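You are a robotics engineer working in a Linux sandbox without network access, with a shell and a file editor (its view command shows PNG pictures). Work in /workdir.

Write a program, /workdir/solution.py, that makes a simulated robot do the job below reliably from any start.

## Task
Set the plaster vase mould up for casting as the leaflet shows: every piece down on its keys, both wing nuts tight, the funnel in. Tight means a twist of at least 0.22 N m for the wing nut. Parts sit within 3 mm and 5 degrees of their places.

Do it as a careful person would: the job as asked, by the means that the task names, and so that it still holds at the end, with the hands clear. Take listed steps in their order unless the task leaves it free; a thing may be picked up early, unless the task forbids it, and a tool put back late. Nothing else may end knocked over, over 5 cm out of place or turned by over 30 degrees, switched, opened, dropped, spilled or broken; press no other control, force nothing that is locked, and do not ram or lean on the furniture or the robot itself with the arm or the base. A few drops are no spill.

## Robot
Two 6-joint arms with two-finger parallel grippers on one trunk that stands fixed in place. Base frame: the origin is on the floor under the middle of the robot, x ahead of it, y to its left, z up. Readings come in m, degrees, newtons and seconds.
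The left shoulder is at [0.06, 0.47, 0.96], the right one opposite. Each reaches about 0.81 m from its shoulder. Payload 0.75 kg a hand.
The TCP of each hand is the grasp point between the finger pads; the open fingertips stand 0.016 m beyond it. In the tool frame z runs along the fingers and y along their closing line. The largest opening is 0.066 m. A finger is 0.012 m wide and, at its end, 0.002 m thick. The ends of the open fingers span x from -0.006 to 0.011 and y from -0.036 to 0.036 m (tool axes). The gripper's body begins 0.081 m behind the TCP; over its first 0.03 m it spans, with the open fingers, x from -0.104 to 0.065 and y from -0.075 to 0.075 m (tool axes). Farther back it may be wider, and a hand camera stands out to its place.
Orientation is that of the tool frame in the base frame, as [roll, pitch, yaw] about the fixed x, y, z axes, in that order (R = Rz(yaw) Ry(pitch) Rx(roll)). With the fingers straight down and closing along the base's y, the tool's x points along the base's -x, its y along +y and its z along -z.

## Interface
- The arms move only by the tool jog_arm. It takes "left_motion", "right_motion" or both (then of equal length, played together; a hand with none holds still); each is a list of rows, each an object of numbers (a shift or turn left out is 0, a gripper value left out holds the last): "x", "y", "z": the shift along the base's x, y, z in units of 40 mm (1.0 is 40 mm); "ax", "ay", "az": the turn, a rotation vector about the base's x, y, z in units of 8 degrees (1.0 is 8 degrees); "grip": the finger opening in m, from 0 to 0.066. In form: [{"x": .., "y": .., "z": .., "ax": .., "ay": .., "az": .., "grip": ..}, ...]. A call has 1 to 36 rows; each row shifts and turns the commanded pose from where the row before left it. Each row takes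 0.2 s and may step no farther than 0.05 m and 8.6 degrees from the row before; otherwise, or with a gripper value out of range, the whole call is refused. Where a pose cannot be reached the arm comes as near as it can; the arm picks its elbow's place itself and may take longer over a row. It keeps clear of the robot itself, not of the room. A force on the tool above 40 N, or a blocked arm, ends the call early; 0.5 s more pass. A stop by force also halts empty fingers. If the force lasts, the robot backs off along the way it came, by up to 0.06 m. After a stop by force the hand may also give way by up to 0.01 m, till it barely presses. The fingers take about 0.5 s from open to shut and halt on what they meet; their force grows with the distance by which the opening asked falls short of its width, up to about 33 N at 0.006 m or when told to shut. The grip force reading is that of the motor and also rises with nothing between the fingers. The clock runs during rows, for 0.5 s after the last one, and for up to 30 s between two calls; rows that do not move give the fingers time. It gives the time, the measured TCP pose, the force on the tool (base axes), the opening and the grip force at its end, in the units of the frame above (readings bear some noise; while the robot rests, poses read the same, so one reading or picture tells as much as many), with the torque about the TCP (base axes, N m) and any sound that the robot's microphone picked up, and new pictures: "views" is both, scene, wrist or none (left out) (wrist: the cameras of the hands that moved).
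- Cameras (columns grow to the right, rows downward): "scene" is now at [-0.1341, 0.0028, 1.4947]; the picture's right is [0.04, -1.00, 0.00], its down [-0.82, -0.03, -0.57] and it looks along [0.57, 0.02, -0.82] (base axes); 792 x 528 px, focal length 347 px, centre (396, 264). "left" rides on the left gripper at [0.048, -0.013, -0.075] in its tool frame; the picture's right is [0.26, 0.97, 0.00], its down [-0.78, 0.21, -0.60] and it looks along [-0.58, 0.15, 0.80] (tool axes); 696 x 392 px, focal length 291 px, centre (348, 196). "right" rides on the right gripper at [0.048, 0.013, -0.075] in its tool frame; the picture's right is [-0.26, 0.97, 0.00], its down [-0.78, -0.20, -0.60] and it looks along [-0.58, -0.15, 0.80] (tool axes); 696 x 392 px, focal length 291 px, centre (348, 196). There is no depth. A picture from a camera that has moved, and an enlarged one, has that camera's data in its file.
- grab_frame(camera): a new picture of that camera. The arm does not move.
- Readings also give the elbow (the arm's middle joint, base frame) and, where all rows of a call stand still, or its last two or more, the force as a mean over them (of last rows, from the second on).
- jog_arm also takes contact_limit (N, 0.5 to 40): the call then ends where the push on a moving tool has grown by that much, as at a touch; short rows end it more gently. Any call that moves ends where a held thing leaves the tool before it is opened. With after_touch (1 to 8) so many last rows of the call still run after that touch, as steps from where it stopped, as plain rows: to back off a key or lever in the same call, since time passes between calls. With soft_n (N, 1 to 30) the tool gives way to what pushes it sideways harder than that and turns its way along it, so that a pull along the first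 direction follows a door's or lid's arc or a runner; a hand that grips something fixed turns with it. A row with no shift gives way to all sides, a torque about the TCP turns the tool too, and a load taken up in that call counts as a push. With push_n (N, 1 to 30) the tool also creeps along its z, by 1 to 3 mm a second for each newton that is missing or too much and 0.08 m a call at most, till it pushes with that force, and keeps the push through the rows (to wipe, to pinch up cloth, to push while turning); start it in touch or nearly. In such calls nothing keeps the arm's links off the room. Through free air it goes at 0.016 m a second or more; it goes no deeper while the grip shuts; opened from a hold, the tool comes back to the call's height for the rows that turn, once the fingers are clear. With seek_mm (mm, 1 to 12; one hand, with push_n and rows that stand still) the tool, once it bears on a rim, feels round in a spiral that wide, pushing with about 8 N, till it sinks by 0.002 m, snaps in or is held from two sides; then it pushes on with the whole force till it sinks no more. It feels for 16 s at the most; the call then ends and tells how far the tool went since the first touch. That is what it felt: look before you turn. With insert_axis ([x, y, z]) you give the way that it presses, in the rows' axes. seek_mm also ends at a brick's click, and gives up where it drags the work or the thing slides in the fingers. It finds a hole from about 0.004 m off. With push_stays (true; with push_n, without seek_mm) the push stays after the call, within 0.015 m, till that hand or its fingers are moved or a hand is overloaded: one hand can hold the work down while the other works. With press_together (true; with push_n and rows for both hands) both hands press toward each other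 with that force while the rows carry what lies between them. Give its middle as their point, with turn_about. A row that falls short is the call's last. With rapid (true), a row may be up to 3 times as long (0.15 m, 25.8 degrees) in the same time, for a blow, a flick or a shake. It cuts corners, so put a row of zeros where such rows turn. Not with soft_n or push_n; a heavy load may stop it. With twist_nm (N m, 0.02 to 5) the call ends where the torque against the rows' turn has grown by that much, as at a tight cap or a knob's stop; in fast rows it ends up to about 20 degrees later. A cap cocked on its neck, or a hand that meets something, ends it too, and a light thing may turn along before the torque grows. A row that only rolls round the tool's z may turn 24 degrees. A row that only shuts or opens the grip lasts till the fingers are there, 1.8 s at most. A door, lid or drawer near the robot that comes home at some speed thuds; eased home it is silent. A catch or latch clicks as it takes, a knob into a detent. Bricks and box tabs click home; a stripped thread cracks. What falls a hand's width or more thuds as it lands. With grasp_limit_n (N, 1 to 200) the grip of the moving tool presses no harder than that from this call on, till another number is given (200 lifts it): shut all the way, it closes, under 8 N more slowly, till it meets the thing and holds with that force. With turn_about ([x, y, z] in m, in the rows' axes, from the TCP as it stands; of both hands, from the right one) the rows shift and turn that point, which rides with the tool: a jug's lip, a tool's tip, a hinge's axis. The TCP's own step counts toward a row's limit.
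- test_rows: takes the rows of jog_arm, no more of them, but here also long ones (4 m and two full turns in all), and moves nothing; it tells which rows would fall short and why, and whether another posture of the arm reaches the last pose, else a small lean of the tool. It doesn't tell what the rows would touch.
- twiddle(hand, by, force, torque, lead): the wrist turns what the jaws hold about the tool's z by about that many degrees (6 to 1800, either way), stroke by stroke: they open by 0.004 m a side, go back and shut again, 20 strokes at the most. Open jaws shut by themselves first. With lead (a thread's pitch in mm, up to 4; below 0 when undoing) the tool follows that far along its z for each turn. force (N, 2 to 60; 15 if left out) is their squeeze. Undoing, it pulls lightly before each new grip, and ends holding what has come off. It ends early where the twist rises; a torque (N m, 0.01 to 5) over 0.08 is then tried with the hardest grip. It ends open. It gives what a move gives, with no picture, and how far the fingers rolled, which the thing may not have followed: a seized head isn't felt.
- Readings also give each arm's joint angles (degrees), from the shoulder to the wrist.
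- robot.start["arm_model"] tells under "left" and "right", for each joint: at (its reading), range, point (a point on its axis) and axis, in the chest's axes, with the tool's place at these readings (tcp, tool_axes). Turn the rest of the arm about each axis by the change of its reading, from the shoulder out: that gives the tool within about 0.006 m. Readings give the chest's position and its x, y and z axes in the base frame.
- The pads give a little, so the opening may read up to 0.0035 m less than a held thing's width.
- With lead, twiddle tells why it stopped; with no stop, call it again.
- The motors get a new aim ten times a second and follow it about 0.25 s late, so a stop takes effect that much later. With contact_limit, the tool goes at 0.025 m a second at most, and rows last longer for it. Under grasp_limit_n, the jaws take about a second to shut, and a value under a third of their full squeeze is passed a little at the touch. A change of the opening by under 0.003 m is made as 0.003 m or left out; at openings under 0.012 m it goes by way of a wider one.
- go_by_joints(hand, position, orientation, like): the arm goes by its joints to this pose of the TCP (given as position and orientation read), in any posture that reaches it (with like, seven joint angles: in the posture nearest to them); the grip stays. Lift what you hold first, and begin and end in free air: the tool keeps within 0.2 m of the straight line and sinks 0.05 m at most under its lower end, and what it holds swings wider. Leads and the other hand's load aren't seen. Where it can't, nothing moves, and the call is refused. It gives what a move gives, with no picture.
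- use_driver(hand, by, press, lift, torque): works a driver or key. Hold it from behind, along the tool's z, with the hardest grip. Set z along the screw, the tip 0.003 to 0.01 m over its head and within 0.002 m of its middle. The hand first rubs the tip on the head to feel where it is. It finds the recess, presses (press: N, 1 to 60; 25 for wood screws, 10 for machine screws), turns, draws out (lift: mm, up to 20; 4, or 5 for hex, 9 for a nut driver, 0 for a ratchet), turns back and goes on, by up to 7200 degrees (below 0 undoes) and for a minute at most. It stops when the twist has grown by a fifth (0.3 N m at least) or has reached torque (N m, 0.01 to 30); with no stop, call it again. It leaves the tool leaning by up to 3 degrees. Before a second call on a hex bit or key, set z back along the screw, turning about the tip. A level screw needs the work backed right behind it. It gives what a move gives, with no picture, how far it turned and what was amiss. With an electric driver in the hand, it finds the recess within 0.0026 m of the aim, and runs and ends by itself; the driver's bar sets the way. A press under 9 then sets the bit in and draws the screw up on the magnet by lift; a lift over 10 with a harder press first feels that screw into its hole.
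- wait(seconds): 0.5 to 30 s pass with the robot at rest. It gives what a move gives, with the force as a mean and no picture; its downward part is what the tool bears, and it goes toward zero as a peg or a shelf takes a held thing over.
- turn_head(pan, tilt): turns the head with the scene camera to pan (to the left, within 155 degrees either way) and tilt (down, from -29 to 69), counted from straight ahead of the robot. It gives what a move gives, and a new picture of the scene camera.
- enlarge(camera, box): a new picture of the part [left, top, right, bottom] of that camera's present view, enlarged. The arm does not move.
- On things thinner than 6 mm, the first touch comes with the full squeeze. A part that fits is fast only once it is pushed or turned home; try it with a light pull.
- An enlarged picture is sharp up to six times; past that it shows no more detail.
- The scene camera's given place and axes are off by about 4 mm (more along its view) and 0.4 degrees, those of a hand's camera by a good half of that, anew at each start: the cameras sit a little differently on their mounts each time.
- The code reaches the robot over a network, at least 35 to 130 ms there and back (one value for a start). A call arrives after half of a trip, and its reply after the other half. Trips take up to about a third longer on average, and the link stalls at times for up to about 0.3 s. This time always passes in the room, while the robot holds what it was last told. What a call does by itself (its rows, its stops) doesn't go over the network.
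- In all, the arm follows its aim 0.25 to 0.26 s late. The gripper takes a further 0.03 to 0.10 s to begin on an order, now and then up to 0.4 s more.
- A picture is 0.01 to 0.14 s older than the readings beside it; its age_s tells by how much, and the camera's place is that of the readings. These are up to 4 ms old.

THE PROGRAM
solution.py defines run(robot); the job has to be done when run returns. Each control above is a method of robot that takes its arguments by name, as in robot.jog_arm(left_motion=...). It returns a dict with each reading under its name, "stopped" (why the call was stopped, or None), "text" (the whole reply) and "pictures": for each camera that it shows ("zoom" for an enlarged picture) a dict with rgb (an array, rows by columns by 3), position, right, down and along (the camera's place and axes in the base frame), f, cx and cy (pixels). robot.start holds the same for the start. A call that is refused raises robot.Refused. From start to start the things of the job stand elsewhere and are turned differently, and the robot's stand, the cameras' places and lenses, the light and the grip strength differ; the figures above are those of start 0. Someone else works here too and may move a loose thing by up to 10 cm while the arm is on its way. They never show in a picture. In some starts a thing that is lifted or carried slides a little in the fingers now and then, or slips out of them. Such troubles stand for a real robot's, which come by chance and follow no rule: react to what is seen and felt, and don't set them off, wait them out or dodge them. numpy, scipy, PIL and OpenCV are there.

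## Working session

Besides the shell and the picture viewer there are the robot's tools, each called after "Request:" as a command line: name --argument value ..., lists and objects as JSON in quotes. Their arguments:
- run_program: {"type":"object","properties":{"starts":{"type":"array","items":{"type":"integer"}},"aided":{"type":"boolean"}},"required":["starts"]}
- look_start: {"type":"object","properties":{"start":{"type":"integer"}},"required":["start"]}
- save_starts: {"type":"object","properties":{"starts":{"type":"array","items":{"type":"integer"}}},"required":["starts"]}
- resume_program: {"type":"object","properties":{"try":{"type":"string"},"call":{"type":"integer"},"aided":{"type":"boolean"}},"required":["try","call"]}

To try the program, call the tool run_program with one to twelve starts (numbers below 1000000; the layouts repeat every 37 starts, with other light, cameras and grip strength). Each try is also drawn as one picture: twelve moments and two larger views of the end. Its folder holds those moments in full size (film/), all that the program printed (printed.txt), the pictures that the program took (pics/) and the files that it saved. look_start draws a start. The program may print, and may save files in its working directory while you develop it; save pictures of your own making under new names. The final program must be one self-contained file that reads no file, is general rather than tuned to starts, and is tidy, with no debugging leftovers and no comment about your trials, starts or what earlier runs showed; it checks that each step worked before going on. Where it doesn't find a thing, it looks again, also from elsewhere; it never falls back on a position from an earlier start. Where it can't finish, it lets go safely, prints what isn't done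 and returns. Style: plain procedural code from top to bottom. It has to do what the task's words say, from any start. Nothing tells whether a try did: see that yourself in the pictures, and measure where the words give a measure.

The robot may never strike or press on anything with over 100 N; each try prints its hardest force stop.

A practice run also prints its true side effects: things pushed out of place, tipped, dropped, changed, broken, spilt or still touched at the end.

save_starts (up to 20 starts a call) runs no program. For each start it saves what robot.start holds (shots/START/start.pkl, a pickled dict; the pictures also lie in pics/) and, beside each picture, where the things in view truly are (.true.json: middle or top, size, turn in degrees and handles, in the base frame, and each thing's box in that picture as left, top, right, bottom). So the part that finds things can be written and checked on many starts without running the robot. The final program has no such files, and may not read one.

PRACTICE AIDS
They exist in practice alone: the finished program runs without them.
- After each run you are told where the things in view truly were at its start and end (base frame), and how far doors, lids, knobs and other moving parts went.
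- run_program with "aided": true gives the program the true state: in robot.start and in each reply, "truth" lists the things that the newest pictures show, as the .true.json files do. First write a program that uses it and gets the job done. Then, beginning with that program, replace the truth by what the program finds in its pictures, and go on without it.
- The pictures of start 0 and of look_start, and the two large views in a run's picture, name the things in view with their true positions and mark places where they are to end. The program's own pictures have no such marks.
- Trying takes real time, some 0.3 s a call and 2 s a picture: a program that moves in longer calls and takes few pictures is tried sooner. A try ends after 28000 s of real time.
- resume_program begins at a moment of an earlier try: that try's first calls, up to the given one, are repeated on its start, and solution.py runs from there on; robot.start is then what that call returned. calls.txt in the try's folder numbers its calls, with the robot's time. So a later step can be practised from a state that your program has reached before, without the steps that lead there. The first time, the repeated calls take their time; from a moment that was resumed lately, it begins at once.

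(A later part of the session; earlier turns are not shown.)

```bash
cd /workdir/dev; cat p5_plan.py p6_look.py
```

```text
# ---------------------------------------------------------------- planning
# A hold is the tool's pose in the frame of the thing it grips; a way is (cost, arm, hold).

SEATS = {"foot": (0, 14), "blue": (28, 32), "pink": (28, 68), "top": (0, 104), "bar": (0, 120),
         "nut": (ROD_X, 132), "funnel": (0, 108)}
GRIPS = {  # the pinch's height, its offsets along the thing, and the hand's yaws
    "foot": [(11, range(-40, 41, 10), (0, 180))], "top": [(10, range(-40, 41, 10), (0, 180))],
    "blue": [(25, (-10, 0, 10), (0, 180))], "pink": [(25, (-10, 0, 10), (0, 180))],
    "bar": [(8.5, range(-40, 41, 20), (0, 180))], "funnel": [(47, [0], range(0, 360, 30))],
    "nut": [(7.5, [0], (0, 180)), (14, [0], (90, 270))]}
PINCH = pose((0.0035, 0, 0.013))
NUT_HOLDS = [upright((0, 0, 0.018), yaw) @ pose((-0.001, 0, 0)) for yaw in (0, 180)]


def kind_of(name):
    return name.rstrip("12")


def near(one, two, distance):
    return size(one[:3, 3] - two[:3, 3]) < distance


def seat_of(poses, name):
    """Where a part belongs. Of two like parts the left one takes the left seat, if both are free."""
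    x, z = SEATS[kind_of(name)]
    seats = [poses["base"] @ flat(0, 0, 0, yaw) @ pose((x * MM, 0, z * MM)) for yaw in (0, 180)]
    twins = [poses[other] for other in poses if other != name and kind_of(other) == kind_of(name)]
    for seat, other in (seats, seats[::-1]):
        if near(poses[name], seat, 0.03) or any(near(twin, other, 0.03) for twin in twins):
            return seat
    leftmost = all(poses[name][1, 3] >= twin[1, 3] for twin in twins)
    return (max if leftmost else min)(seats, key=lambda seat: seat[1, 3])


def foresee(poses, base, name):
    """The poses as they will be when this part's turn comes."""
    poses = poses | {"base": base}
    return poses | {other: seat_of(poses, other) for other in PARTS[:PARTS.index(name)] if other in poses}


def obstacles(poses, floor, skip=None):
    """What a hand has to keep off: points of the things above a floor, the floor, and the leaflet."""
    points = np.vstack([carry(T, FORMS[name]["skin"]) for name, T in poses.items() if name in FORMS and name != skip])
    return SimpleNamespace(points=points[points[:, 2] > floor + 0.003], floor=floor,
                           leaflet=inv(leaflet_frame(poses["board"])))


def loaded(opening, name, hold):
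    """The bodies of the gripper and of the thing that it holds, in the tool frame."""
    hand, thing = gripper(opening), FORMS[name]
    return {"solids": hand["solids"] + [planes @ hold for planes in thing["solids"]],
            "corners": np.vstack([hand["corners"], carry(inv(hold), thing["corners"])])}


def clearance(arm, T, body, room):
    """How far a hand and its forearm keep from the things, the leaflet and the robot's deck,
    and how far from the floor."""
    own, forearm, corners = carry(inv(T), room.points), wrist_of(arm, T), carry(T, body["corners"])
    gaps = [(planes[:, :3] @ own.T + planes[:, 3:]).max(axis=0).min(initial=1) for planes in body["solids"]]
    along = np.clip((room.points - arm.shoulder) @ forearm / (forearm @ forearm), 0, 1)
    gaps.append(np.linalg.norm(room.points - arm.shoulder - np.outer(along, forearm), axis=1).min(initial=1) - 0.04)
    x, y, z = carry(room.leaflet, corners).T
    gaps.append(np.maximum(0.02 + 0.56 * np.maximum(z, 0.08) - x, np.abs(y) - 0.3).min())
    gaps.append(np.maximum(corners[:, 0] - 0.19, corners[:, 2] - 0.84).min())
    return min(gaps), corners[:, 2].min() - room.floor


def width_at(name, hold):
    return float(np.ptp(carry(inv(hold), FORMS[name]["corners"])[:, 1]))


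def opening_for(name, hold):
    return min(WIDE, round(width_at(name, hold) + 0.024, 3))


def strain(arm, T, opening, room, margin):
    """The cost of a pose of the tool; infinite if it can't be taken with that margin."""
    spare = min(spare_reach(arm, T), spare_reach(arm, raised(T, 0.03)))
    if spare < 2 * margin - 0.004:
        return np.inf
    free, height = clearance(arm, T, gripper(opening), room)
    if free < margin or height < margin - 0.0045:
        return np.inf
    angles = posture(arm, T)
    if np.any(np.abs(angles - arm.limits.mean(axis=1)) > np.ptp(arm.limits, axis=1) / 2 - 2000 * margin) \
            or angles[4] < 3000 * margin:
        return np.inf
    return max(0, 0.02 - spare) / 0.005 + max(0, 0.014 - free) / 0.003 + (angles[5] / 150) ** 4


def workable(poses, name, T, ways, margin=0.005):
    """Those of the ways that can be taken with the thing at T, with their strain added, best first."""
    floor = carry(T, FORMS[name]["corners"])[:, 2].min()
    room = obstacles(poses | {name: T}, floor, name if name != "base" else None)
    rated = [(cost + strain(arm, T @ hold, opening_for(name, hold), room, margin), arm, hold)
             for cost, arm, hold in ways]
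    return sorted((way for way in rated if way[0] < np.inf), key=lambda way: way[0])


def all_ways(arms, name):
    return [((lean / 20) ** 2 + (x / 25) ** 2 + (height == 14), arm, upright((x * MM, 0, height * MM), yaw, lean) @ inv(PINCH))
            for height, offsets, yaws in GRIPS[kind_of(name)]
            for x, yaw, lean, arm in itertools.product(offsets, yaws, range(-30, 41, 10), arms)]


def seating_plans(arms, poses, name):
    """All (way, seat) by which the part could be set on its seat, whatever its present place."""
    turning = kind_of(name) == "nut"
    ways = [(0, arm, hold) for arm in arms for hold in NUT_HOLDS] if turning else all_ways(arms, name)
    step = 30 if turning else max(FORMS[name]["period"], 60)
    seats = [seat_of(poses, name) @ flat(0, 0, 0, yaw) for yaw in range(0, 360, step)]
    return [(way, seat) for seat in seats for way in workable(poses, name, seat, ways)]


def best_plan(poses, name, T, plans):
    """The cheapest of the (way, goal) plans by which the part can be picked up at T, or None."""
    best = {}
    for way, goal in sorted(plans, key=lambda plan: -plan[0][0]):
        best[way[1].name, id(way[2])] = way, goal
    ways = workable(poses, name, T, [way for way, _ in best.values()])
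    return (ways[0], best[ways[0][1].name, id(ways[0][2])][1]) if ways else None


def on_board(poses, name, T):
    """How far the thing's corners keep inside the board's edges."""
    corners = carry(inv(poses["board"]) @ T, FORMS[name]["corners"])
    return (FORMS["board"]["dims"][:2] / 2 - np.abs(corners[:, :2])).min()


def ring_place(poses):
    return tuple(carry(poses["board"], (0.2, 0, 0))[:2] / MM), (30, 30), 0


def lane(poses, target):
    """The footprints that the base sweeps on its way to the target."""
    shift, turn = gap(target, poses["base"])
    return [footprint("base", nudged(poses["base"], share * shift, share * turn), 0.012)
            for share in np.linspace(0, 1, 5)]


def in_lane(name, T, places):
    return any(overlap(footprint(name, T), place) for place in places)


def ferry_plan(arms, poses, name, ways, target, places):
    """A (way, goal) that takes a part to a free spot, off the given places, from which it can be seated
    with the base at its target; or else to one from which the other hand can take it on."""
    future = foresee(poses, target, name)
    plans = seating_plans(arms, future, name)
    wanted = [arm for arm in arms if any(way[1] is arm for way, _ in plans)]
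    direct = [way for way in ways if any(way[1] is arm for arm in wanted)]
    taken = [footprint(other, T) for other, T in poses.items() if other in FORMS and other not in (name, "board")]
    taken.append(ring_place(poses))
    spots = []
    for x, y, yaw in itertools.product(np.arange(-0.36, 0.37, 0.02), np.arange(-0.14, 0.15, 0.02), range(0, 360, 45)):
        T = poses["board"] @ flat(x, y, BOARD - TABLE, yaw)
        if on_board(poses, name, T) < 0.005 or near(T, poses[name], 0.02):
            continue
        crowded = sum(any(overlap(footprint(name, T, margin), place) for place in taken) for margin in (0.012, 0.03))
        blocking = in_lane(name, T, places)
        if crowded < 2 and not (direct and blocking):
            away = min((size(T[:2, 3] - arm.shoulder[:2]) for arm in wanted), default=0)
            spots.append((max(away, 0.54) + 0.2 * size(T[:3, 3] - poses[name][:3, 3]) + 0.04 * (crowded + blocking), T))
    found = []
    for rank, T in sorted(spots, key=lambda spot: spot[0])[:600]:
        onward = workable(poses, name, T, (direct or ways)[:24])
        plan = best_plan(future, name, T, plans) if onward and direct else None
        if onward and (plan or not direct):
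            found.append((rank + 0.01 * (onward[0][0] + (plan[0][0] if plan else 0)), onward[0], T))
        if len(found) == 12:
            break
    return min(found, key=lambda plan: plan[0])[1:] if found else None


def clearing_plan(arms, poses, name, target):
    """A (part, way, goal) that ferries this part, or else a neighbour that is in the hand's way."""
    loose = [part for part in PARTS if part in poses and poses[part][2, 3] < BOARD + 0.008]
    for part in sorted(loose, key=lambda part: size(poses[part][:3, 3] - poses[name][:3, 3]))[:3]:
        places = lane(poses, target) + [footprint(name, poses[name], 0.08)] * (part != name)
        ways = workable(poses, part, poses[part], all_ways(arms, part))
        plan = ways and ferry_plan(arms, poses, part, ways, target, places)
        if plan:
            return part, *plan
    return None


def base_margin(arms, poses, T):
    """The reach to spare, with the fingers straight down, over the rods and seats of a base at T."""
    halves = [poses[name][1, 3] for name in PARTS[1:5] if name in poses] or [0.0]
    setter = arms[0] if np.mean(halves) >= 0 else arms[1]
    rods = [max(spare_reach(arm, upright(point, 0)) for arm in arms) - 0.014
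            for point in carry(T, box((-ROD_X, ROD_X), [0], [165]) * MM)]
    seats = [spare_reach(setter, upright(point, 0)) - 0.008 for point in carry(T, box((-28, 28), [0], [130]) * MM)]
    return min(rods + seats)


def base_target(arms, poses):
    """The place on the board where the arms can work on the base and least has to be cleared for it."""
    now, options = poses["base"], []
    for x, y, turn in itertools.product(np.arange(0.28, 0.5, 0.01), np.arange(-0.1, 0.12, 0.01), range(-80, 81, 20)):
        T = flat(x, y, BOARD, yaw_of(now) + turn)
        inside = on_board(poses, "base", T)
        if inside > -0.03:
            cost = 400 * max(0, 0.012 - base_margin(arms, poses, T)) + 200 * max(0, 0.003 - inside)
            options.append((cost + 5 * size(T[:3, 3] - now[:3, 3]) + abs(turn) / 40, T))
    rated = []
    for cost, T in sorted(options, key=lambda option: option[0])[:200]:
        places = lane(poses, T)
        cost += sum(in_lane(name, poses[name], places) for name in PARTS if name in poses)
        rated.append((cost + 100 * any(overlap(ring_place(poses), place) for place in places), T))
    return min(rated, key=lambda option: option[0])[1]


def rod_plan(arms, poses, target):
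    """A way for each arm to grip a rod, and a goal toward the target that both can draw the base to."""
    shift, turn = gap(target, poses["base"])
    for share in (1, 0.5, 0.25):
        goal, pairs = nudged(poses["base"], share * shift, share * turn), []
        for end in (1, -1):
            pair = []
            for arm in arms:
                holds = [upright((end * arm.side * ROD_X * MM, 0, 0.07), yaw, lean) @ pose((-0.003, 0, -0.004))
                         for yaw in range(0, 360, 15) for lean in (35, 45)]
                ways = [(5 * hold[2, 2] + 5, arm, hold) for hold in holds if end * arm.side * hold[0, 2] < 0.2]
                pair += workable(poses, "base", goal, workable(poses, "base", poses["base"], ways))[:1]
            if len(pair) == 2:
                pairs.append(pair)
        if pairs:
            return min(pairs, key=lambda pair: pair[0][0] + pair[1][0]), goal
    return None


def first_to_clear(arms, poses, target):
    """The first part that lies in the base's way, or that could not be seated from where it is."""
    parts, places = [name for name in PARTS if name in poses], lane(poses, target)
    for name in parts:
        if not near(target, poses["base"], 0.001) and in_lane(name, poses[name], places):
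            return name
    for name in parts:
        future = foresee(poses, target, name)
        if not best_plan(future, name, poses[name], seating_plans(arms, future, name)):
            return name
    return None


# ---------------------------------------------------------------- looking

HAND_SLACK, KNOWN = (8, 8, 5, 5, 5, 5), (2, 2, 0.3, 0.2, 0.2, 1)
PERCHED, THREADED = (2, 2, 1, 2, 2, 3), (0.5, 0.5, 3, 1, 1, 10)
SEARCHES = {False: ((4.0, 2.8, 2.0, 1.2, 0.7), 0.88), True: ((2.0, 1.2, 0.7), 0.75)}  # a first look, a later one
FINE = (1.5, 1.0, 0.6, 0.4, 0.25)
def keep_sight(job, kind, arm, *args):  # DBG
    import pickle  # DBG
    if hasattr(job.robot, "calls"): pickle.dump((kind, job.poses, arm, args), open(f"s{SHOWN[0] + 1:03d}_{job.robot.calls}.pkl", "wb"))  # DBG


def scene_view(job, points):
    """An enlarged picture of these points from the head."""
    pixels = project(job.whole, job.poses["head"], points)[0]
    middle, span = (pixels.min(axis=0) + pixels.max(axis=0)) / 2, np.ptp(pixels, axis=0)
    frame = np.array(job.whole["rgb"].shape[1::-1])
    reach = frame / 2 * np.clip((span / frame).max(), 1 / 6, 1)
    middle = np.clip(middle, reach, frame - reach)
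    reply = job.robot.enlarge(camera="scene", box=np.r_[middle - reach, middle + reach].astype(int).tolist())
    return make_view(reply["pictures"]["zoom"], "head", np.eye(4))


def wrist_picture(job, arm):
    picture = job.robot.grab_frame(camera=arm.name)["pictures"][arm.name]
    arm.read = camera_pose(picture) @ inv(arm.told_mount)
    arm.angles = solve_joints(arm, arm.read, arm.angles)
    return picture


def corners_of(name, T):
    return carry(T, FORMS[name]["corners"])


def mean_share(support):
    shares, counts = np.array(support).reshape(-1, 2).T
    return float(shares @ counts / (counts.sum() + 10))


def lock_on(links, poses, forms, free, mover, reach_mm, spreads=(3.0, 2.0, 1.2, 0.7), sure=1.0):
    """Fits from where the mover is thought to be and, unless that gives a sure share, from where each view
    suggests. Gives the best share of edges that the views bear out, and the poses that go with it."""
    def fitted(shift):
        trial = poses | {mover: nudged(poses[mover], shift)}
        return mean_share(fit(links, trial, forms, free, spreads)), trial

    results = [fitted(np.zeros(3))]
    for view in {id(view): view for view, _ in links}.values() if results[0][0] < sure else []:
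        riding = view["rig"] == mover
        names = [name for seen, name in links if seen is view] if riding else [mover]
        results += [fitted(-shift if riding else shift) for shift in likely_shifts(view, poses, names, forms, reach_mm)]
    return max(results, key=lambda result: result[0])


def find_mount(job, arm):
    """Finds where a hand's camera really sits, from the fingers' edges at two openings."""
    poses, forms, links = {"camera": arm.told_mount}, {}, []
    for opening in (0.025, WIDE):
        set_grip(job, [arm], opening)
        poses[opening], forms[opening] = np.eye(4), gripper(arm.width) | {"solids": []}
        links.insert(0, (make_view(wrist_picture(job, arm), "camera", np.eye(4)), opening))
    free = {"camera": (arm.told_mount, (2.5, 2.5, 2.5, 0.2, 0.2, 0.2))}
    share, poses = lock_on(links, poses, forms, free, "camera", 6, (1.5, 1.0, 0.6, 0.35, 0.2))
    dbg("mount", arm.name, round(share, 2), *((g * k).round(2) for g, k in zip(gap(poses["camera"], arm.told_mount), (1000, 1))))  # DBG
    show(links[0][0], poses, [WIDE], forms, "mount")  # DBG
    arm.mount = poses["camera"] if share > 0.5 else arm.told_mount


def check_hold(arm, picture):
    """Finds how the held thing sits in the fingers, where it may have slid or swung; tells whether it is there."""
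    name, results = arm.held, []
    links, forms = [(make_view(picture, "hand", arm.mount), name)], {"hand": gripper(arm.width), name: FORMS[name]}
    for swing in (0, 12, -12, 24, -24):
        guess = PINCH @ pose(turn=(0, swing, 0)) @ inv(arm.hold @ PINCH)
        results.append(lock_on(links, {"hand": np.eye(4), name: guess}, forms, {name: (guess, (4, 1, 4, 1.5, 6, 1.5))},
                               name, 12, (2.5, 1.5, 0.9, 0.5, 0.3), sure=0.8))
        if results[-1][0] > 0.7:
            break
    share, poses = max(results, key=lambda result: result[0])
    dbg("   hold", round(share, 2), *((g * k).round(1) for g, k in zip(gap(poses[name], inv(arm.hold)), (1000, 1))))  # DBG
    if share > 0.45:
        arm.hold = inv(poses[name])
    return share > 0.45


def neighbours(job, T):
    return [name for name in FORMS if name in job.poses and (name == "board" or near(job.poses[name], T, 0.25))]


def mould_anchors(job):
    return ["base"] + [name for name in PARTS if name in job.done]


def take_error(arm, tool, share):
    """Keeps how far the tool truly is from where it reads, if the pictures leave no doubt."""
    error = gap(tool, arm.read)
    dbg("   sight", round(share, 2), (error[0] / MM).round(1), error[1].round(1))  # DBG
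    sound = share > 0.5 and size(error[0]) < 0.035 and size(error[1]) < 14
    if sound:
        arm.error = error
    return sound


def sight_thing(job, arm, name, again):
    """Finds where the empty hand truly is, and the thing that it is to grip; tells whether it could."""
    keep_sight(job, "thing", arm, name, again)  # DBG
    view = make_view(wrist_picture(job, arm), "hand", arm.mount)
    poses, forms = job.poses | {"hand": true_pose(arm)}, FORMS | {"hand": gripper(arm.width)}
    mounted, nut = on_mould(poses, name), kind_of(name) == "nut"
    others = mould_anchors(job) if mounted else neighbours(job, poses["hand"])
    names = [name] + [other for other in others if other != name]
    links, free = [(view, other) for other in names], {"hand": (poses["hand"], HAND_SLACK)}
    _, poses = lock_on(links, poses, forms, free, "hand", 25, *SEARCHES[again])
    slack, results = (THREADED if nut else PERCHED) if mounted else LEVEL, []
    for yaw in (0, 15, -15, 30, -30, 45, -45, 60, -60, 75, -75, 90) if nut else [0]:
        guess = poses[name] @ flat(0, 0, 0, yaw)
        results.append(lock_on(links[:1], poses | {name: guess}, forms, {name: (guess, slack)}, name,
                               5 if mounted else 15, (2.0, 1.2, 0.7), 0.85))
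        if results[-1][0] > 0.85:
            break
    poses = max(results, key=lambda result: result[0])[1]
    free |= {other: (poses[other], KNOWN if other != name else slack) for other in names}
    support = fit(links, poses, forms, free, FINE)
    dbg("   thing", *((g * k).round(1) for g, k in zip(gap(poses[name], job.poses[name]), (1000, 1))), ' '.join(f"{n}:{s:.2f}/{c}" for (v, n), (s, c) in zip(links, support) if c))  # DBG
    show(view, poses, names, forms, "sight")  # DBG
    if not take_error(arm, poses["hand"], mean_share(support[:1])):
        return False
    job.poses[name] = poses[name]
    return True


def sight_load(job, arm, anchors, again):
    """Finds where the hand and its load truly are, against the anchors if there are any; tells whether it could."""
    keep_sight(job, "load", arm, anchors, again)  # DBG
    picture, name = wrist_picture(job, arm), arm.held
    if not check_hold(arm, picture):
        return False
    fingers = [planes @ inv(arm.hold) for planes in gripper(arm.width)["solids"]]
    forms = FORMS | {name: FORMS[name] | {"solids": FORMS[name]["solids"] + fingers}}
    poses = job.poses | {name: true_pose(arm) @ inv(arm.hold)}
    view = make_view(picture, name, arm.hold @ arm.mount)
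    head = scene_view(job, np.vstack([corners_of(other, poses[other]) for other in anchors[:1] + [name]]))
    others = [other for other in neighbours(job, poses[name]) if other not in anchors + [name]]
    main = [(head, name)] + list(itertools.product((view, head), anchors))
    links = main + [(view, other) for other in others]
    free = {name: (poses[name], HAND_SLACK)}
    if anchors:
        free["head"] = poses["head"], (1.5, 1.5, 1.5, 0.1, 0.1, 0.1)
    _, poses = lock_on(links, poses, forms, free, name, 25, *SEARCHES[again])
    support = fit(links, poses, forms, free | {other: (poses[other], KNOWN) for other in others}, FINE)
    dbg("   load", ' '.join(f"{'H' if v is head else ''}{n}:{s:.2f}/{c}" for (v, n), (s, c) in zip(links, support) if c and (v is view or n == name)))  # DBG
    show(view, poses, anchors + others + [name], forms, "sight", head)  # DBG
    return take_error(arm, poses[name] @ arm.hold, mean_share(support[:len(main)] if anchors else support))


def is_seated(poses, name):
    if name not in poses:
        return False
    off = inv(seat_of(poses, name)) @ poses[name]
    yaw = wrap(yaw_of(off), 1 if kind_of(name) == "nut" else FORMS[name]["period"])
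    return size(off[:2, 3]) < 0.003 and -0.004 < off[2, 3] < 0.0025 and tilt_of(off) < 3 and abs(yaw) < 3


def on_rod(poses, name):
    """Whether this is a nut that has gone down over its rod."""
    if kind_of(name) != "nut" or name not in poses:
        return False
    off = poses[name][:3, 3] - seat_of(poses, name)[:3, 3]
    return size(off[:2]) < 0.005 and -0.005 < off[2] < 0.013


def check_mould(job, poses):
    """Measures the parts on the base in a close picture; forgets those that aren't there."""
    names = [name for name in PARTS if on_mould(poses, name)]
    view = scene_view(job, corners_of("base", poses["base"]))
    trial, firm = dict(poses), ["base"] + [name for name in names if name in job.done]
    fit([(view, name) for name in firm], trial, FORMS, {"head": (poses["head"], (4, 4, 4, 0.4, 0.4, 0.4))})
    for name in names:
        if name not in job.done and not on_rod(poses, name):
            free = {name: (poses[name], PERCHED)}
            share, trial = lock_on([(view, name)], trial, FORMS, free, name, 12, (2.0, 1.2, 0.7, 0.4))
            dbg("  mould", name, round(share, 2), *((g * k).round(1) for g, k in zip(gap(trial[name], seat_of(poses, name)), (1000, 1))))  # DBG
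            poses[name] = trial[name]
            if share < 0.45:
                del poses[name], trial[name]
    show(view, trial, ["base"] + [name for name in names if name in trial], FORMS, "mould")  # DBG


def survey(job):
    """Finds all things anew with the head's camera, first where they were, then anywhere; gives the missing ones."""
    poses, first, missing = job.poses, "base" not in job.poses, []
    tiles = {y: scene_view(job, box((0.25, 0.72), (y - 0.25, y + 0.25), [BOARD])) for y in (0.28, 0, -0.28)}
    for name in ["base"] + sorted(PARTS, key=lambda name: -FORMS[name]["dims"][1]):
        if name not in poses:
            missing.append(name)
        elif not on_mould(poses, name):
            share, T = check_guess(tiles[min(tiles, key=lambda y: abs(y - poses[name][1, 3]))], poses, name, poses[name])
            if share is None or share > enough(name):
                poses.update(placed(poses, name, T))
            else:
                dbg("  gone", name, round(share, 2))  # DBG
                missing.append(name)
                if name != "base":
                    del poses[name]
    missing = find_missing(poses, missing, [(tile, (0.48, y)) for y, tile in tiles.items()])
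    if first:
        names = [name for name in poses if name in FORMS]
        free = {name: (poses[name], (10, 10, 0.1, 0.05, 0.05, 6)) for name in names}
        free["head"] = poses["head"], (3, 3, 8, 0.4, 0.4, 0.2)
        fit(list(itertools.product(tiles.values(), names)), poses, FORMS, free, (1.5, 1.0, 0.6, 0.4, 0.3))
    if "base" not in missing and any(on_mould(poses, name) for name in PARTS):
        check_mould(job, poses)
    return missing + [name for name in PARTS if name not in poses and name not in missing]


def search_by_hand(job, arm, missing):
    """Looks for the missing things with a hand's camera, from where it is; gives those that it doesn't find."""
    view = make_view(wrist_picture(job, arm), "hand", arm.mount)
    poses, forms = job.poses | {"hand": true_pose(arm)}, FORMS | {"hand": gripper(arm.width)}
    links = [(view, name) for name in FORMS if name in poses and name not in missing]
    share, poses = lock_on(links, poses, forms, {"hand": (poses["hand"], HAND_SLACK)}, "hand", 45, (6, 4, 2.5, 1.5, 1))
    show(view, poses, [name for _, name in links], forms, "search")  # DBG
    if take_error(arm, poses["hand"], share):
        camera = poses["hand"] @ arm.mount
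        middle = camera[:2, 3] + camera[:2, 2] * (BOARD - camera[2, 3]) / camera[2, 2]
        missing = find_missing(poses, missing, [(view, middle)])
        job.poses.update({name: poses[name] for name in FORMS if name in poses})
    return missing
```

```bash
cd /workdir/dev; cat p7_handle.py p8_nut.py p9_run.py
```

```text
# ---------------------------------------------------------------- handling

FINGERTIPS = box([3.5], (-30, 30), [15]) * MM
ENTRY = {"bar": ROD_TOP - SEATS["bar"][1], "nut": ROD_TOP - SEATS["nut"][1], "funnel": SPOUT}  # mm over the seat
STAGES = {"bar": [0.0225, 0.0], "nut": [0.0105], "funnel": [0.018, 0.0]}  # heights at which the way down is checked


def body_of(arm):
    return loaded(arm.width, arm.held, arm.hold) if arm.held else gripper(arm.width)


def room_for(job, arm, floor=BOARD):
    return obstacles(job.poses, floor, arm.held)


def travel(job, arm, goal):
    """Takes the tool up, across at the lowest clear height, and down to a true pose."""
    goal, body = as_read(arm, goal), body_of(arm)
    room = room_for(job, arm) if "board" in job.poses else None
    for height in max(arm.read[2, 3], goal[2, 3]) + np.arange(0, 0.3, 0.02):
        up = straight(arm, arm.angles, raised(arm.read, height - arm.read[2, 3]))
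        across = swept(arm, up[-1], posture(arm, in_reach(arm, raised(goal, height - goal[2, 3]))))
        if not room or all(min(clearance(arm, forward(arm, angles)[0], body, room)) > 0.022 for angles in across):
            break
    down = straight(arm, across[-1], goal) if height > goal[2, 3] + 0.001 else []
    return follow(job, [(arm, up + across + down)])


def park(job, arm):
    """Takes a hand out of the head's view, and sets its aim afresh by a move of the joints."""
    if not arm.parked:
        arm.error, home = (np.zeros(3), np.zeros(3)), upright((0.3, 0.45 * arm.side, 1.0), 0)
        if not (travel(job, arm, home) or travel(job, arm, home)):
            return
        turn = Rotation.from_matrix(home[:3, :3]).as_euler("xyz", degrees=True)
        with contextlib.suppress(job.robot.Refused):
            note(job, job.robot.go_by_joints(hand=arm.name, position=home[:3, 3].tolist(), orientation=turn.tolist()))
            arm.aim, arm.bias, arm.doubt = home, SAG, 10.0
        arm.parked = True


def come_over(job, arm, goal, hover):
    """Brings the tool over a true pose, high enough to be clear of everything before it has seen where it is."""
    body, room = body_of(arm), room_for(job, arm)
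    entry = next((height for height in hover + np.arange(0.012, 0.25, 0.005)
                  if min(clearance(arm, raised(goal, height), body, room)) > 0.02), 0.25)
    return travel(job, arm, raised(goal, entry))


def level_with(arm, goal):
    """The goal, raised to the tool's height."""
    return raised(goal, max(0.0, true_pose(arm)[2, 3] - goal[2, 3]))


def sink_to(job, arm, goal):
    """Lowers the tool through free air to a true pose; gives how far above it the tool stays."""
    for _ in range(3):
        if true_pose(arm)[2, 3] - goal[2, 3] > 0.0015:
            glide(job, arm, goal, 0.004)
    return true_pose(arm)[2, 3] - goal[2, 3]


def relax(job, arm):
    """Takes the strain off the joints, so that the hand stays put when it lets go."""
    follow(job, [(arm, [arm.angles])], free=False)


def back_off(job, arm, height=0.03):
    return shift_by(job, arm, (0, 0, height), 0.008)


def grip(job, arm, name, hold, hover):
    """Shuts the fingers on a thing, by sight; tells whether they have it as planned."""
    set_grip(job, [arm], opening_for(name, hold))
    if not come_over(job, arm, job.poses[name] @ hold, hover):
        return False
    if not sight_thing(job, arm, name, False):
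        if name != "base" and not on_mould(job.poses, name):
            del job.poses[name]
        return False
    if not workable(job.poses, name, job.poses[name], [(0, arm, hold)], 0.001):
        return False
    goal = job.poses[name] @ hold
    if not (glide(job, arm, level_with(arm, goal)) and glide(job, arm, raised(goal, hover))
            and sight_thing(job, arm, name, True)):
        return False
    goal = job.poses[name] @ hold
    if not settle(job, arm, raised(goal, hover), FINGERTIPS, 0.0012 if kind_of(name) == "nut" else 0.002):
        return False
    short = sink_to(job, arm, goal)
    if short < 0.004:
        set_grip(job, [arm], 0.0, grasp_limit_n=14 if name == "funnel" else 200)
    dbg("  grip", name, "short", round(short / MM, 1), "width", arm.width, job.reply[arm.name + "_grasp_force"], (gap(true_pose(arm), goal)[0] / MM).round(1))  # DBG
    if short < 0.004 and abs(arm.width - (0.007 if name == "base" else width_at(name, hold))) < 0.005:
        return True
    set_grip(job, [arm], opening_for(name, hold))
    back_off(job, arm)
    return False


def pick(job, arm, name, hold):
    """Takes a part up; tells whether it is in the hand."""
    if not grip(job, arm, name, hold, FORMS[name]["dims"][2] - (hold @ PINCH)[2, 3] + 0.013):
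        return False
    arm.held, arm.hold = name, hold
    width = arm.width
    return back_off(job, arm) and abs(arm.width - width) < 0.003


def release(job, arm):
    """Opens the fingers on what they hold and draws them up clear of it."""
    name = arm.held
    relax(job, arm)
    job.poses[name], arm.held = true_pose(arm) @ inv(arm.hold), None
    set_grip(job, [arm], opening_for(name, arm.hold))
    back_off(job, arm)


def underside(arm):
    """Points of the held part's underside, in the tool frame."""
    return carry(inv(arm.hold), FORMS[arm.held]["face"] * (1, 1, 0))


def put_down(job, arm, goal):
    """Stands the held part on the board, feeling for it."""
    name = arm.held
    if not come_over(job, arm, goal @ arm.hold, 0.015):
        return False
    sight_load(job, arm, [], False)
    if not (glide(job, arm, level_with(arm, goal @ arm.hold)) and glide(job, arm, raised(goal @ arm.hold, 0.015))):
        return False
    sight_load(job, arm, [], True)
    for past in (0.01, 0.018, 0.026):
        glide(job, arm, raised(goal @ arm.hold, -past), 0.004, free=False)
        dbg("  put down short", (gap(true_pose(arm), goal @ arm.hold)[0] / MM).round(1))  # DBG
        if gap(true_pose(arm), goal @ arm.hold)[0][2] + past > 0.0045:
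            break
    release(job, arm)
    job.poses[name] = flat(*job.poses[name][:2, 3], goal[2, 3], yaw_of(job.poses[name]))
    return True


def let_go(job, arm):
    """After a step that went wrong: stands a held part back on the board, or notes that it has left the hand."""
    for _ in range(3):
        name = arm.held
        if not name or arm.width < width_at(name, arm.hold) - 0.012 or arm.width < 0.002:
            break
        goal = job.poses[name]
        if on_mould(job.poses, name):
            plan = ferry_plan(job.arms, job.poses, name, [(0, arm, arm.hold)], job.poses["base"], [])
            goal = plan[1] if plan else goal
        dbg("PUT BACK", name, job.reply["time_s"])  # DBG
        put_down(job, arm, goal)
    if arm.held:
        name, last = arm.held, true_pose(arm) @ inv(arm.hold)
        dbg("LOST", name, last[:3, 3], arm.width, job.reply["time_s"])  # DBG
        seat, arm.held = seat_of(job.poses | {name: last}, name), None
        if size(last[:2, 3] - seat[:2, 3]) < 0.02:
            job.poses[name] = flat(*last[:2, 3], seat[2, 3] + 0.004, yaw_of(last))
        set_grip(job, [arm], WIDE)


def hover_over(job, arm, goal, height):
    """Holds the load still at a height over its goal, true to it by sight."""
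    return (glide(job, arm, raised(goal @ arm.hold, height)) and sight_load(job, arm, mould_anchors(job), True)
            and settle(job, arm, raised(goal @ arm.hold, height), underside(arm), 0.0012))


def lower_to(job, arm, goal, height):
    """Lowers the load, with little force, till all of it is down at a height over its goal; tells whether it is."""
    for past in (0.003, 0.006):
        glide(job, arm, raised(goal @ arm.hold, height - past), 0.004, free=False)
        seen = sight_load(job, arm, mould_anchors(job), True)
        over = carry(true_pose(arm), underside(arm))[:, 2].max() - goal[2, 3] - height
        dbg("  lower", round(height / MM), "over", round(over / MM, 1), *((g * k).round(1) for g, k in zip(gap(true_pose(arm) @ inv(arm.hold), goal), (1000, 1))), job.reply[arm.name + "_ft_force"])  # DBG
        if not seen or not 0.002 < over < 0.0042:
            break
    return seen and over <= 0.002


def put_on(job, arm, seat):
    """Lowers the held part on to its keys, or over the rods, or into its hole."""
    name = arm.held
    depth = ENTRY.get(kind_of(name), KEY_HEIGHT) * MM
    beside = kind_of(name) in ("blue", "pink") and kind_of(name) in map(kind_of, job.done)
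    goal, hovers = seat @ pose((0.0012 * beside, 0, 0)), [FORMS[name]["dims"][2] + 0.006] * beside + [depth + 0.006]
    if not (come_over(job, arm, goal @ arm.hold, hovers[0]) and sight_load(job, arm, mould_anchors(job), False)):
        return False
    for _ in range(5):
        if not (workable(job.poses, name, goal, [(0, arm, arm.hold)], 0.001)
                and glide(job, arm, level_with(arm, goal @ arm.hold))):
            return False
        if all(hover_over(job, arm, goal, height) for height in hovers) and \
                all(lower_to(job, arm, goal, height) for height in STAGES.get(kind_of(name), [0.0])):
            return True
        back_off(job, arm, max(0.0, goal[2, 3] + hovers[0] - carry(true_pose(arm), underside(arm))[:, 2].min()))
        if not sight_load(job, arm, mould_anchors(job), True):
            return False
    return False


def slide_base(job, ways, goal):
    """Draws the base to a goal with a hand on each rod."""
    gripped = [arm for _, arm, hold in ways if grip(job, arm, "base", hold, 0.01)]
    if len(gripped) == 2:
        start, paths = job.poses["base"], []
        shift, turn = gap(goal, start)
        shares = eased(int(max(size(shift) / 0.006, size(turn) / 2)) + 1)
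        for arm in gripped:
            hold, path = inv(start) @ true_pose(arm), [arm.angles]
            for share in shares:
                path.append(solve_joints(arm, as_read(arm, nudged(start, share * shift, share * turn) @ hold), path[-1]))
            paths.append((arm, path))
        follow(job, paths, free=False)
        dbg("  slid", [(path[-1] - arm.angles).round(1) for arm, path in paths], [(gap(forward(arm, path[-1])[0], arm.read)[0] / MM).round(1) for arm, path in paths])  # DBG
        job.poses["base"] = goal
    if gripped:
        set_grip(job, gripped, 0.05)
    return len(gripped) == 2


# ---------------------------------------------------------------- the wing nuts
# One nut alone would lever the bar up, so both are run down before either is tightened.

NUT_OPENING, ROLL_END = 0.06, 165.0
THREAD, PITCH = 0.00725, 0.00125  # how far over its seat a nut meets the thread, and what a turn lowers it by
TWIST = 0.32  # N m, with a margin over what counts as tight


def nut_height(job, name):
    """How far a nut is over its seat: by the turns that it has made, as far as the pictures agree."""
    seen = job.poses[name][2, 3] - seat_of(job.poses, name)[2, 3]
    return float(np.clip(THREAD - PITCH * job.turned[name] / 360, seen - 0.0025, seen + 0.0025))


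def over_nut(job, arm, name):
    """The tool's pose astride a nut's hub, with the fingertips just clear of the bar,
    and with room for the wrist to turn clockwise from there."""
    nut, level = job.poses[name], seat_of(job.poses, name)[2, 3] + 0.0212
    goals = [upright((*nut[:2, 3], level), yaw_of(nut) + yaw) for yaw in (0, 180)]
    return min(goals, key=lambda goal: (ROLL_END - arm.side * posture(arm, as_read(arm, goal))[5]) % 360)


def roll(job, arm, degrees, **options):
    """Turns the wrist alone, clockwise as seen from above."""
    turns = np.linspace(0, degrees, int(abs(degrees) / 8.2) + 2)[1:]
    return jog(job, [(arm, [arm.aim @ pose(turn=(0, 0, turn)) for turn in turns])], **options)


def sight_nut(job, arm, name, again):
    """Sights a nut on its rod and corrects the count of its turns, as it may have slipped in the fingers."""
    yaw = yaw_of(job.poses[name])
    seen = sight_thing(job, arm, name, again)
    job.turned[name] += wrap(yaw - yaw_of(job.poses[name]), 180)
    return seen


def face_nut(job, arm, name):
    """Sets the open fingers astride a nut, by sight; tells whether they are there."""
    for _ in range(3):
        goal = over_nut(job, arm, name)
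        if true_pose(arm)[2, 3] < goal[2, 3] - 0.002:
            back_off(job, arm, 0.005)
        if not (roll(job, arm, arm.side * (arm.angles[5] - posture(arm, as_read(arm, goal))[5]))
                and sight_nut(job, arm, name, True)):
            return False
        goal = over_nut(job, arm, name)
        shift, turn = gap(goal, true_pose(arm))
        if size(turn) < 45 and not settle(job, arm, goal, np.zeros((1, 3)), 0.0012):
            return False
        if size(turn) < 45 and size(shift) < 0.008:
            return True
    return False


def stroke(job, arm, name, degrees, step):
    """Grips a nut, turns it clockwise step by step and lets go. Tells whether the twist ended the stroke."""
    set_grip(job, [arm], 0.0, grasp_limit_n=200)
    start, idle = arm.side * arm.angles[5], np.median(job.idle[name] or [0.05])
    left = min(degrees, start + ROLL_END) if abs(arm.width - FORMS[name]["dims"][1]) < 0.004 else 0
    twists, stiff = [0.0] * 3, False
    width = arm.width  # DBG
    while left > 1 and not stiff:
        turn = min(left, step * (2 if twists[-1] < 0.4 * TWIST else 1))
        if not roll(job, arm, turn, twist_nm=TWIST):
            stiff = "torque" in (job.reply["stopped"] or "")
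            break
        twists.append(-arm.read[:3, 2] @ job.reply[arm.name + "_moment"] - idle)
        left, stiff = left - turn, twists[-1] > TWIST or np.mean(twists[-3:]) > 0.85 * TWIST
    if name not in job.done:
        job.idle[name] += [twist + idle for twist in twists[3:]]
    turned = start - arm.side * arm.angles[5]
    dbg("  STROKE h", round(nut_height(job, name) / MM, 1), "seen", round((job.poses[name][2, 3] - seat_of(job.poses, name)[2, 3]) / MM, 1), "w", width, arm.width, "turn", round(turned), "q6", arm.angles[5].round(), "idle", round(idle, 2), "M", np.round(twists[3:], 2), [(t["centre"], t["yaw"]) for t in job.reply.get("truth", []) if t["name"] == "wing nut" and t["centre"][2] > 0.85])  # DBG
    job.poses[name] = job.poses[name] @ flat(0, 0, -PITCH * turned / 360, -turned)
    job.turned[name] += turned
    relax(job, arm)
    set_grip(job, [arm], NUT_OPENING)
    return stiff


def run_down(job, arm, name):
    """Turns a nut down its rod till it all but touches the bar."""
    for _ in range(20):
        if not face_nut(job, arm, name):
            return False
        degrees = 360 * (nut_height(job, name) - 0.0008) / PITCH
        if degrees < 60 or stroke(job, arm, name, min(degrees, 180), 90):
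            job.done.add(name)
            return True
    return False


def tighten(job, arm, name):
    """Turns a nut in short steps till it takes the twist, with the nut down on the bar."""
    for _ in range(10):
        if not face_nut(job, arm, name):
            return False
        if stroke(job, arm, name, 180, 8) and nut_height(job, name) < 0.003:
            job.tight.add(name)
            if name == "nut1" and not hasattr(job, "again"): job.again = job.tight.discard("nut2")  # DBG
            return True
    return False


def work_nut(job, name):
    """Goes to a nut that is on its rod, with the nearer hand, to run it down or else to tighten it."""
    arm = max(job.arms, key=lambda arm: spare_reach(arm, upright(job.poses[name][:3, 3], 0)))
    for other in job.arms:
        if other is not arm:
            park(job, other)
    set_grip(job, [arm], NUT_OPENING)
    if not (come_over(job, arm, over_nut(job, arm, name), 0.02) and sight_nut(job, arm, name, False)):
        return False
    goal = over_nut(job, arm, name)
    if size(gap(goal, true_pose(arm))[1]) < 45 and not glide(job, arm, level_with(arm, goal)):
        return False
    return (tighten if name in job.done else run_down)(job, arm, name)


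# ---------------------------------------------------------------- the job

ROUNDS, SETBACKS = 40, 12
LOOKOUTS = [(0.3, 0.3, 0), (0.46, 0.22, -70), (0.3, 0.1, 0), (0.36, 0.25, 60)]  # x, y and heading, for the left hand


def find_board(job):
    """Turns the head till it shows the ware board; tells whether it does."""
    for pan, tilt in ((0, 52), (0, 45), (12, 56), (-12, 56)):
        picture = job.robot.turn_head(pan=pan, tilt=tilt)["pictures"]["scene"]
        job.whole, job.poses["head"] = make_view(picture, "head", np.eye(4)), camera_pose(picture)
        board = search([(job.whole, overhead(job.whole, job.poses, (0.47, 0), (1.0, 1.3), 0.005))], job.poses, "board")
        if board is not None:
            job.poses["board"] = board
            return True
    return False


def look_around(job):
    """Finds all things with the hands out of the way, and missing ones with the hands' cameras;
    notes which parts are in place and gives the things that stay missing."""
    for arm in job.arms:
        park(job, arm)
    missing = survey(job)
    for arm in job.arms:
        if arm.mount is None:
            travel(job, arm, upright(job.poses["board"][:3, 3] + (-0.06, 0.26 * arm.side, 0.16), 0))
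            find_mount(job, arm)
            park(job, arm)
    for arm in job.arms:
        for x, y, heading in LOOKOUTS:
            if missing and travel(job, arm, upright((x, y * arm.side, 0.99), heading * arm.side)):
                missing = search_by_hand(job, arm, missing)
        park(job, arm)
    seated = [name for name in PARTS if kind_of(name) != "nut" and "base" not in missing and is_seated(job.poses, name)]
    job.poses.update({name: seat_of(job.poses, name) for name in seated})
    job.done.update(seated)
    return missing


def ferry(job, name, target):
    plan = clearing_plan(job.arms, job.poses, name, target)
    if not plan:
        return False
    part, (cost, arm, hold), goal = plan
    dbg("FERRY", part, arm.name, round(cost, 1), goal[:2, 3].round(3), job.reply["time_s"])  # DBG
    return pick(job, arm, part, hold) and put_down(job, arm, goal)


def still_to_do(job):
    """The parts that are not in place and the nuts that are not tight, in the leaflet's order."""
    return ([name for name in PARTS[:-1] if name not in job.done]
            + [name for name in ("nut2", "nut1") if name in job.done - job.tight] + ["funnel"] * ("funnel" not in job.done))


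def next_move(job, name):
    """Does the next thing toward seating this part; tells whether it went as planned."""
    poses, arms = job.poses, job.arms
    if on_rod(poses, name):
        return work_nut(job, name)
    if not job.done:
        target = poses["base"] if base_margin(arms, poses, poses["base"]) > -0.003 else base_target(arms, poses)
        blocker = first_to_clear(arms, poses, target)
        if blocker:
            return ferry(job, blocker, target)
        if target is not poses["base"]:
            plan = rod_plan(arms, poses, target)
            dbg("SLIDE", target[:2, 3].round(3), round(yaw_of(target)), job.reply["time_s"])  # DBG
            return bool(plan) and slide_base(job, *plan)
    plan = best_plan(poses, name, poses[name], seating_plans(arms, poses, name))
    if not plan:
        return ferry(job, name, poses["base"])
    (cost, arm, hold), seat = plan
    dbg("SEAT", name, arm.name, round(cost, 1), job.reply["time_s"])  # DBG
    if not (pick(job, arm, name, hold) and put_on(job, arm, seat)):
        return False
    release(job, arm)
    if kind_of(name) == "nut":
        poses[name], job.turned[name] = raised(seat, THREAD), 0.0
        return work_nut(job, name)
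    poses[name] = seat
    return True


class Counted:  # DBG
    truths = []  # DBG
    def __init__(self, robot): self.robot, self.calls, self.start, self.Refused = robot, 0, robot.start, robot.Refused  # DBG
    def __getattr__(self, name):  # DBG
        def call(**k):  # DBG
            self.calls += 1; r = getattr(self.robot, name)(**k)  # DBG
            if name == "enlarge": self.truths = self.truths[-3:] + [r.get("truth", [])]  # DBG
            return r  # DBG
        return call  # DBG
def checkpoint(job, tag):  # DBG
    import pickle  # DBG
    pickle.dump({k: v for k, v in vars(job).items() if k != "robot"} | {"calls": job.robot.calls}, open(f"state_{job.robot.calls}.pkl", "wb")); dbg("CALL", job.robot.calls, tag, job.reply["time_s"])  # DBG
    for t in {str(t["centre"]): t for ts in job.robot.truths[-1:] for t in ts}.values():  # DBG
        kind = {'mould clamp base':'base','white mould foot':'foot','blue mould half':'blue','pink mould half':'pink','yellow mould top':'top','wooden clamp bar':'bar','green slip funnel':'funnel','wing nut':'nut'}.get(t["name"])  # DBG
        if kind:  # DBG
            true = np.r_[t["centre"][:2], t["foot_top_z"][0]]; off = min([T[:3, 3] - true for n, T in job.poses.items() if kind_of(n) == kind] or [np.ones(3)], key=size)  # DBG
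            if size(off) > 0.011 or abs(off[2]) > 0.003: dbg("  TRUTH", kind, t["centre"], t["foot_top_z"], t["yaw"], "belief off", (off / MM).round())  # DBG
RESUME = None  # DBG
STOP = "none"  # DBG


def run(robot):
    robot = Counted(robot)  # DBG
    job = SimpleNamespace(robot=robot, arms=[new_arm(robot.start, hand) for hand in ("left", "right")] if not RESUME else [],  # DBG
                          poses={}, done=set(), tight=set(), turned={"nut1": 0.0, "nut2": 0.0}, idle={"nut1": [], "nut2": []})  # DBG
    if RESUME: import pickle; vars(job).update(pickle.load(open(RESUME, "rb"))); robot.calls = job.calls  # DBG
    #FINAL job = SimpleNamespace(robot=robot, arms=[new_arm(robot.start, hand) for hand in ("left", "right")], poses={},
    #FINAL                       done=set(), tight=set(), turned={"nut1": 0.0, "nut2": 0.0}, idle={"nut1": [], "nut2": []})
    note(job, robot.start)
    for arm in job.arms:
        park(job, arm)
    if "board" not in job.poses and not find_board(job):
        print("Not done: the ware board was not found.")
        return
    setbacks = 0
    for turn in range(ROUNDS + 1):
        missing, left = look_around(job), still_to_do(job)
        checkpoint(job, f"{left[:1]} missing {missing}")  # DBG
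        if left[:1] == [STOP]: break  # DBG
        if not left or setbacks == SETBACKS or turn == ROUNDS:
            break
        if "base" in missing or left[0] in missing or not next_move(job, left[0]):
            setbacks += 1
            dbg("SETBACK", setbacks, left[0], job.reply["time_s"])  # DBG
            for arm in job.arms:
                let_go(job, arm)
    print("Not done: " + ", ".join(left) + "." if left else "The mould is set up.")
    print("setbacks", setbacks, "rounds", turn, "t", job.reply["time_s"])  # DBG
```

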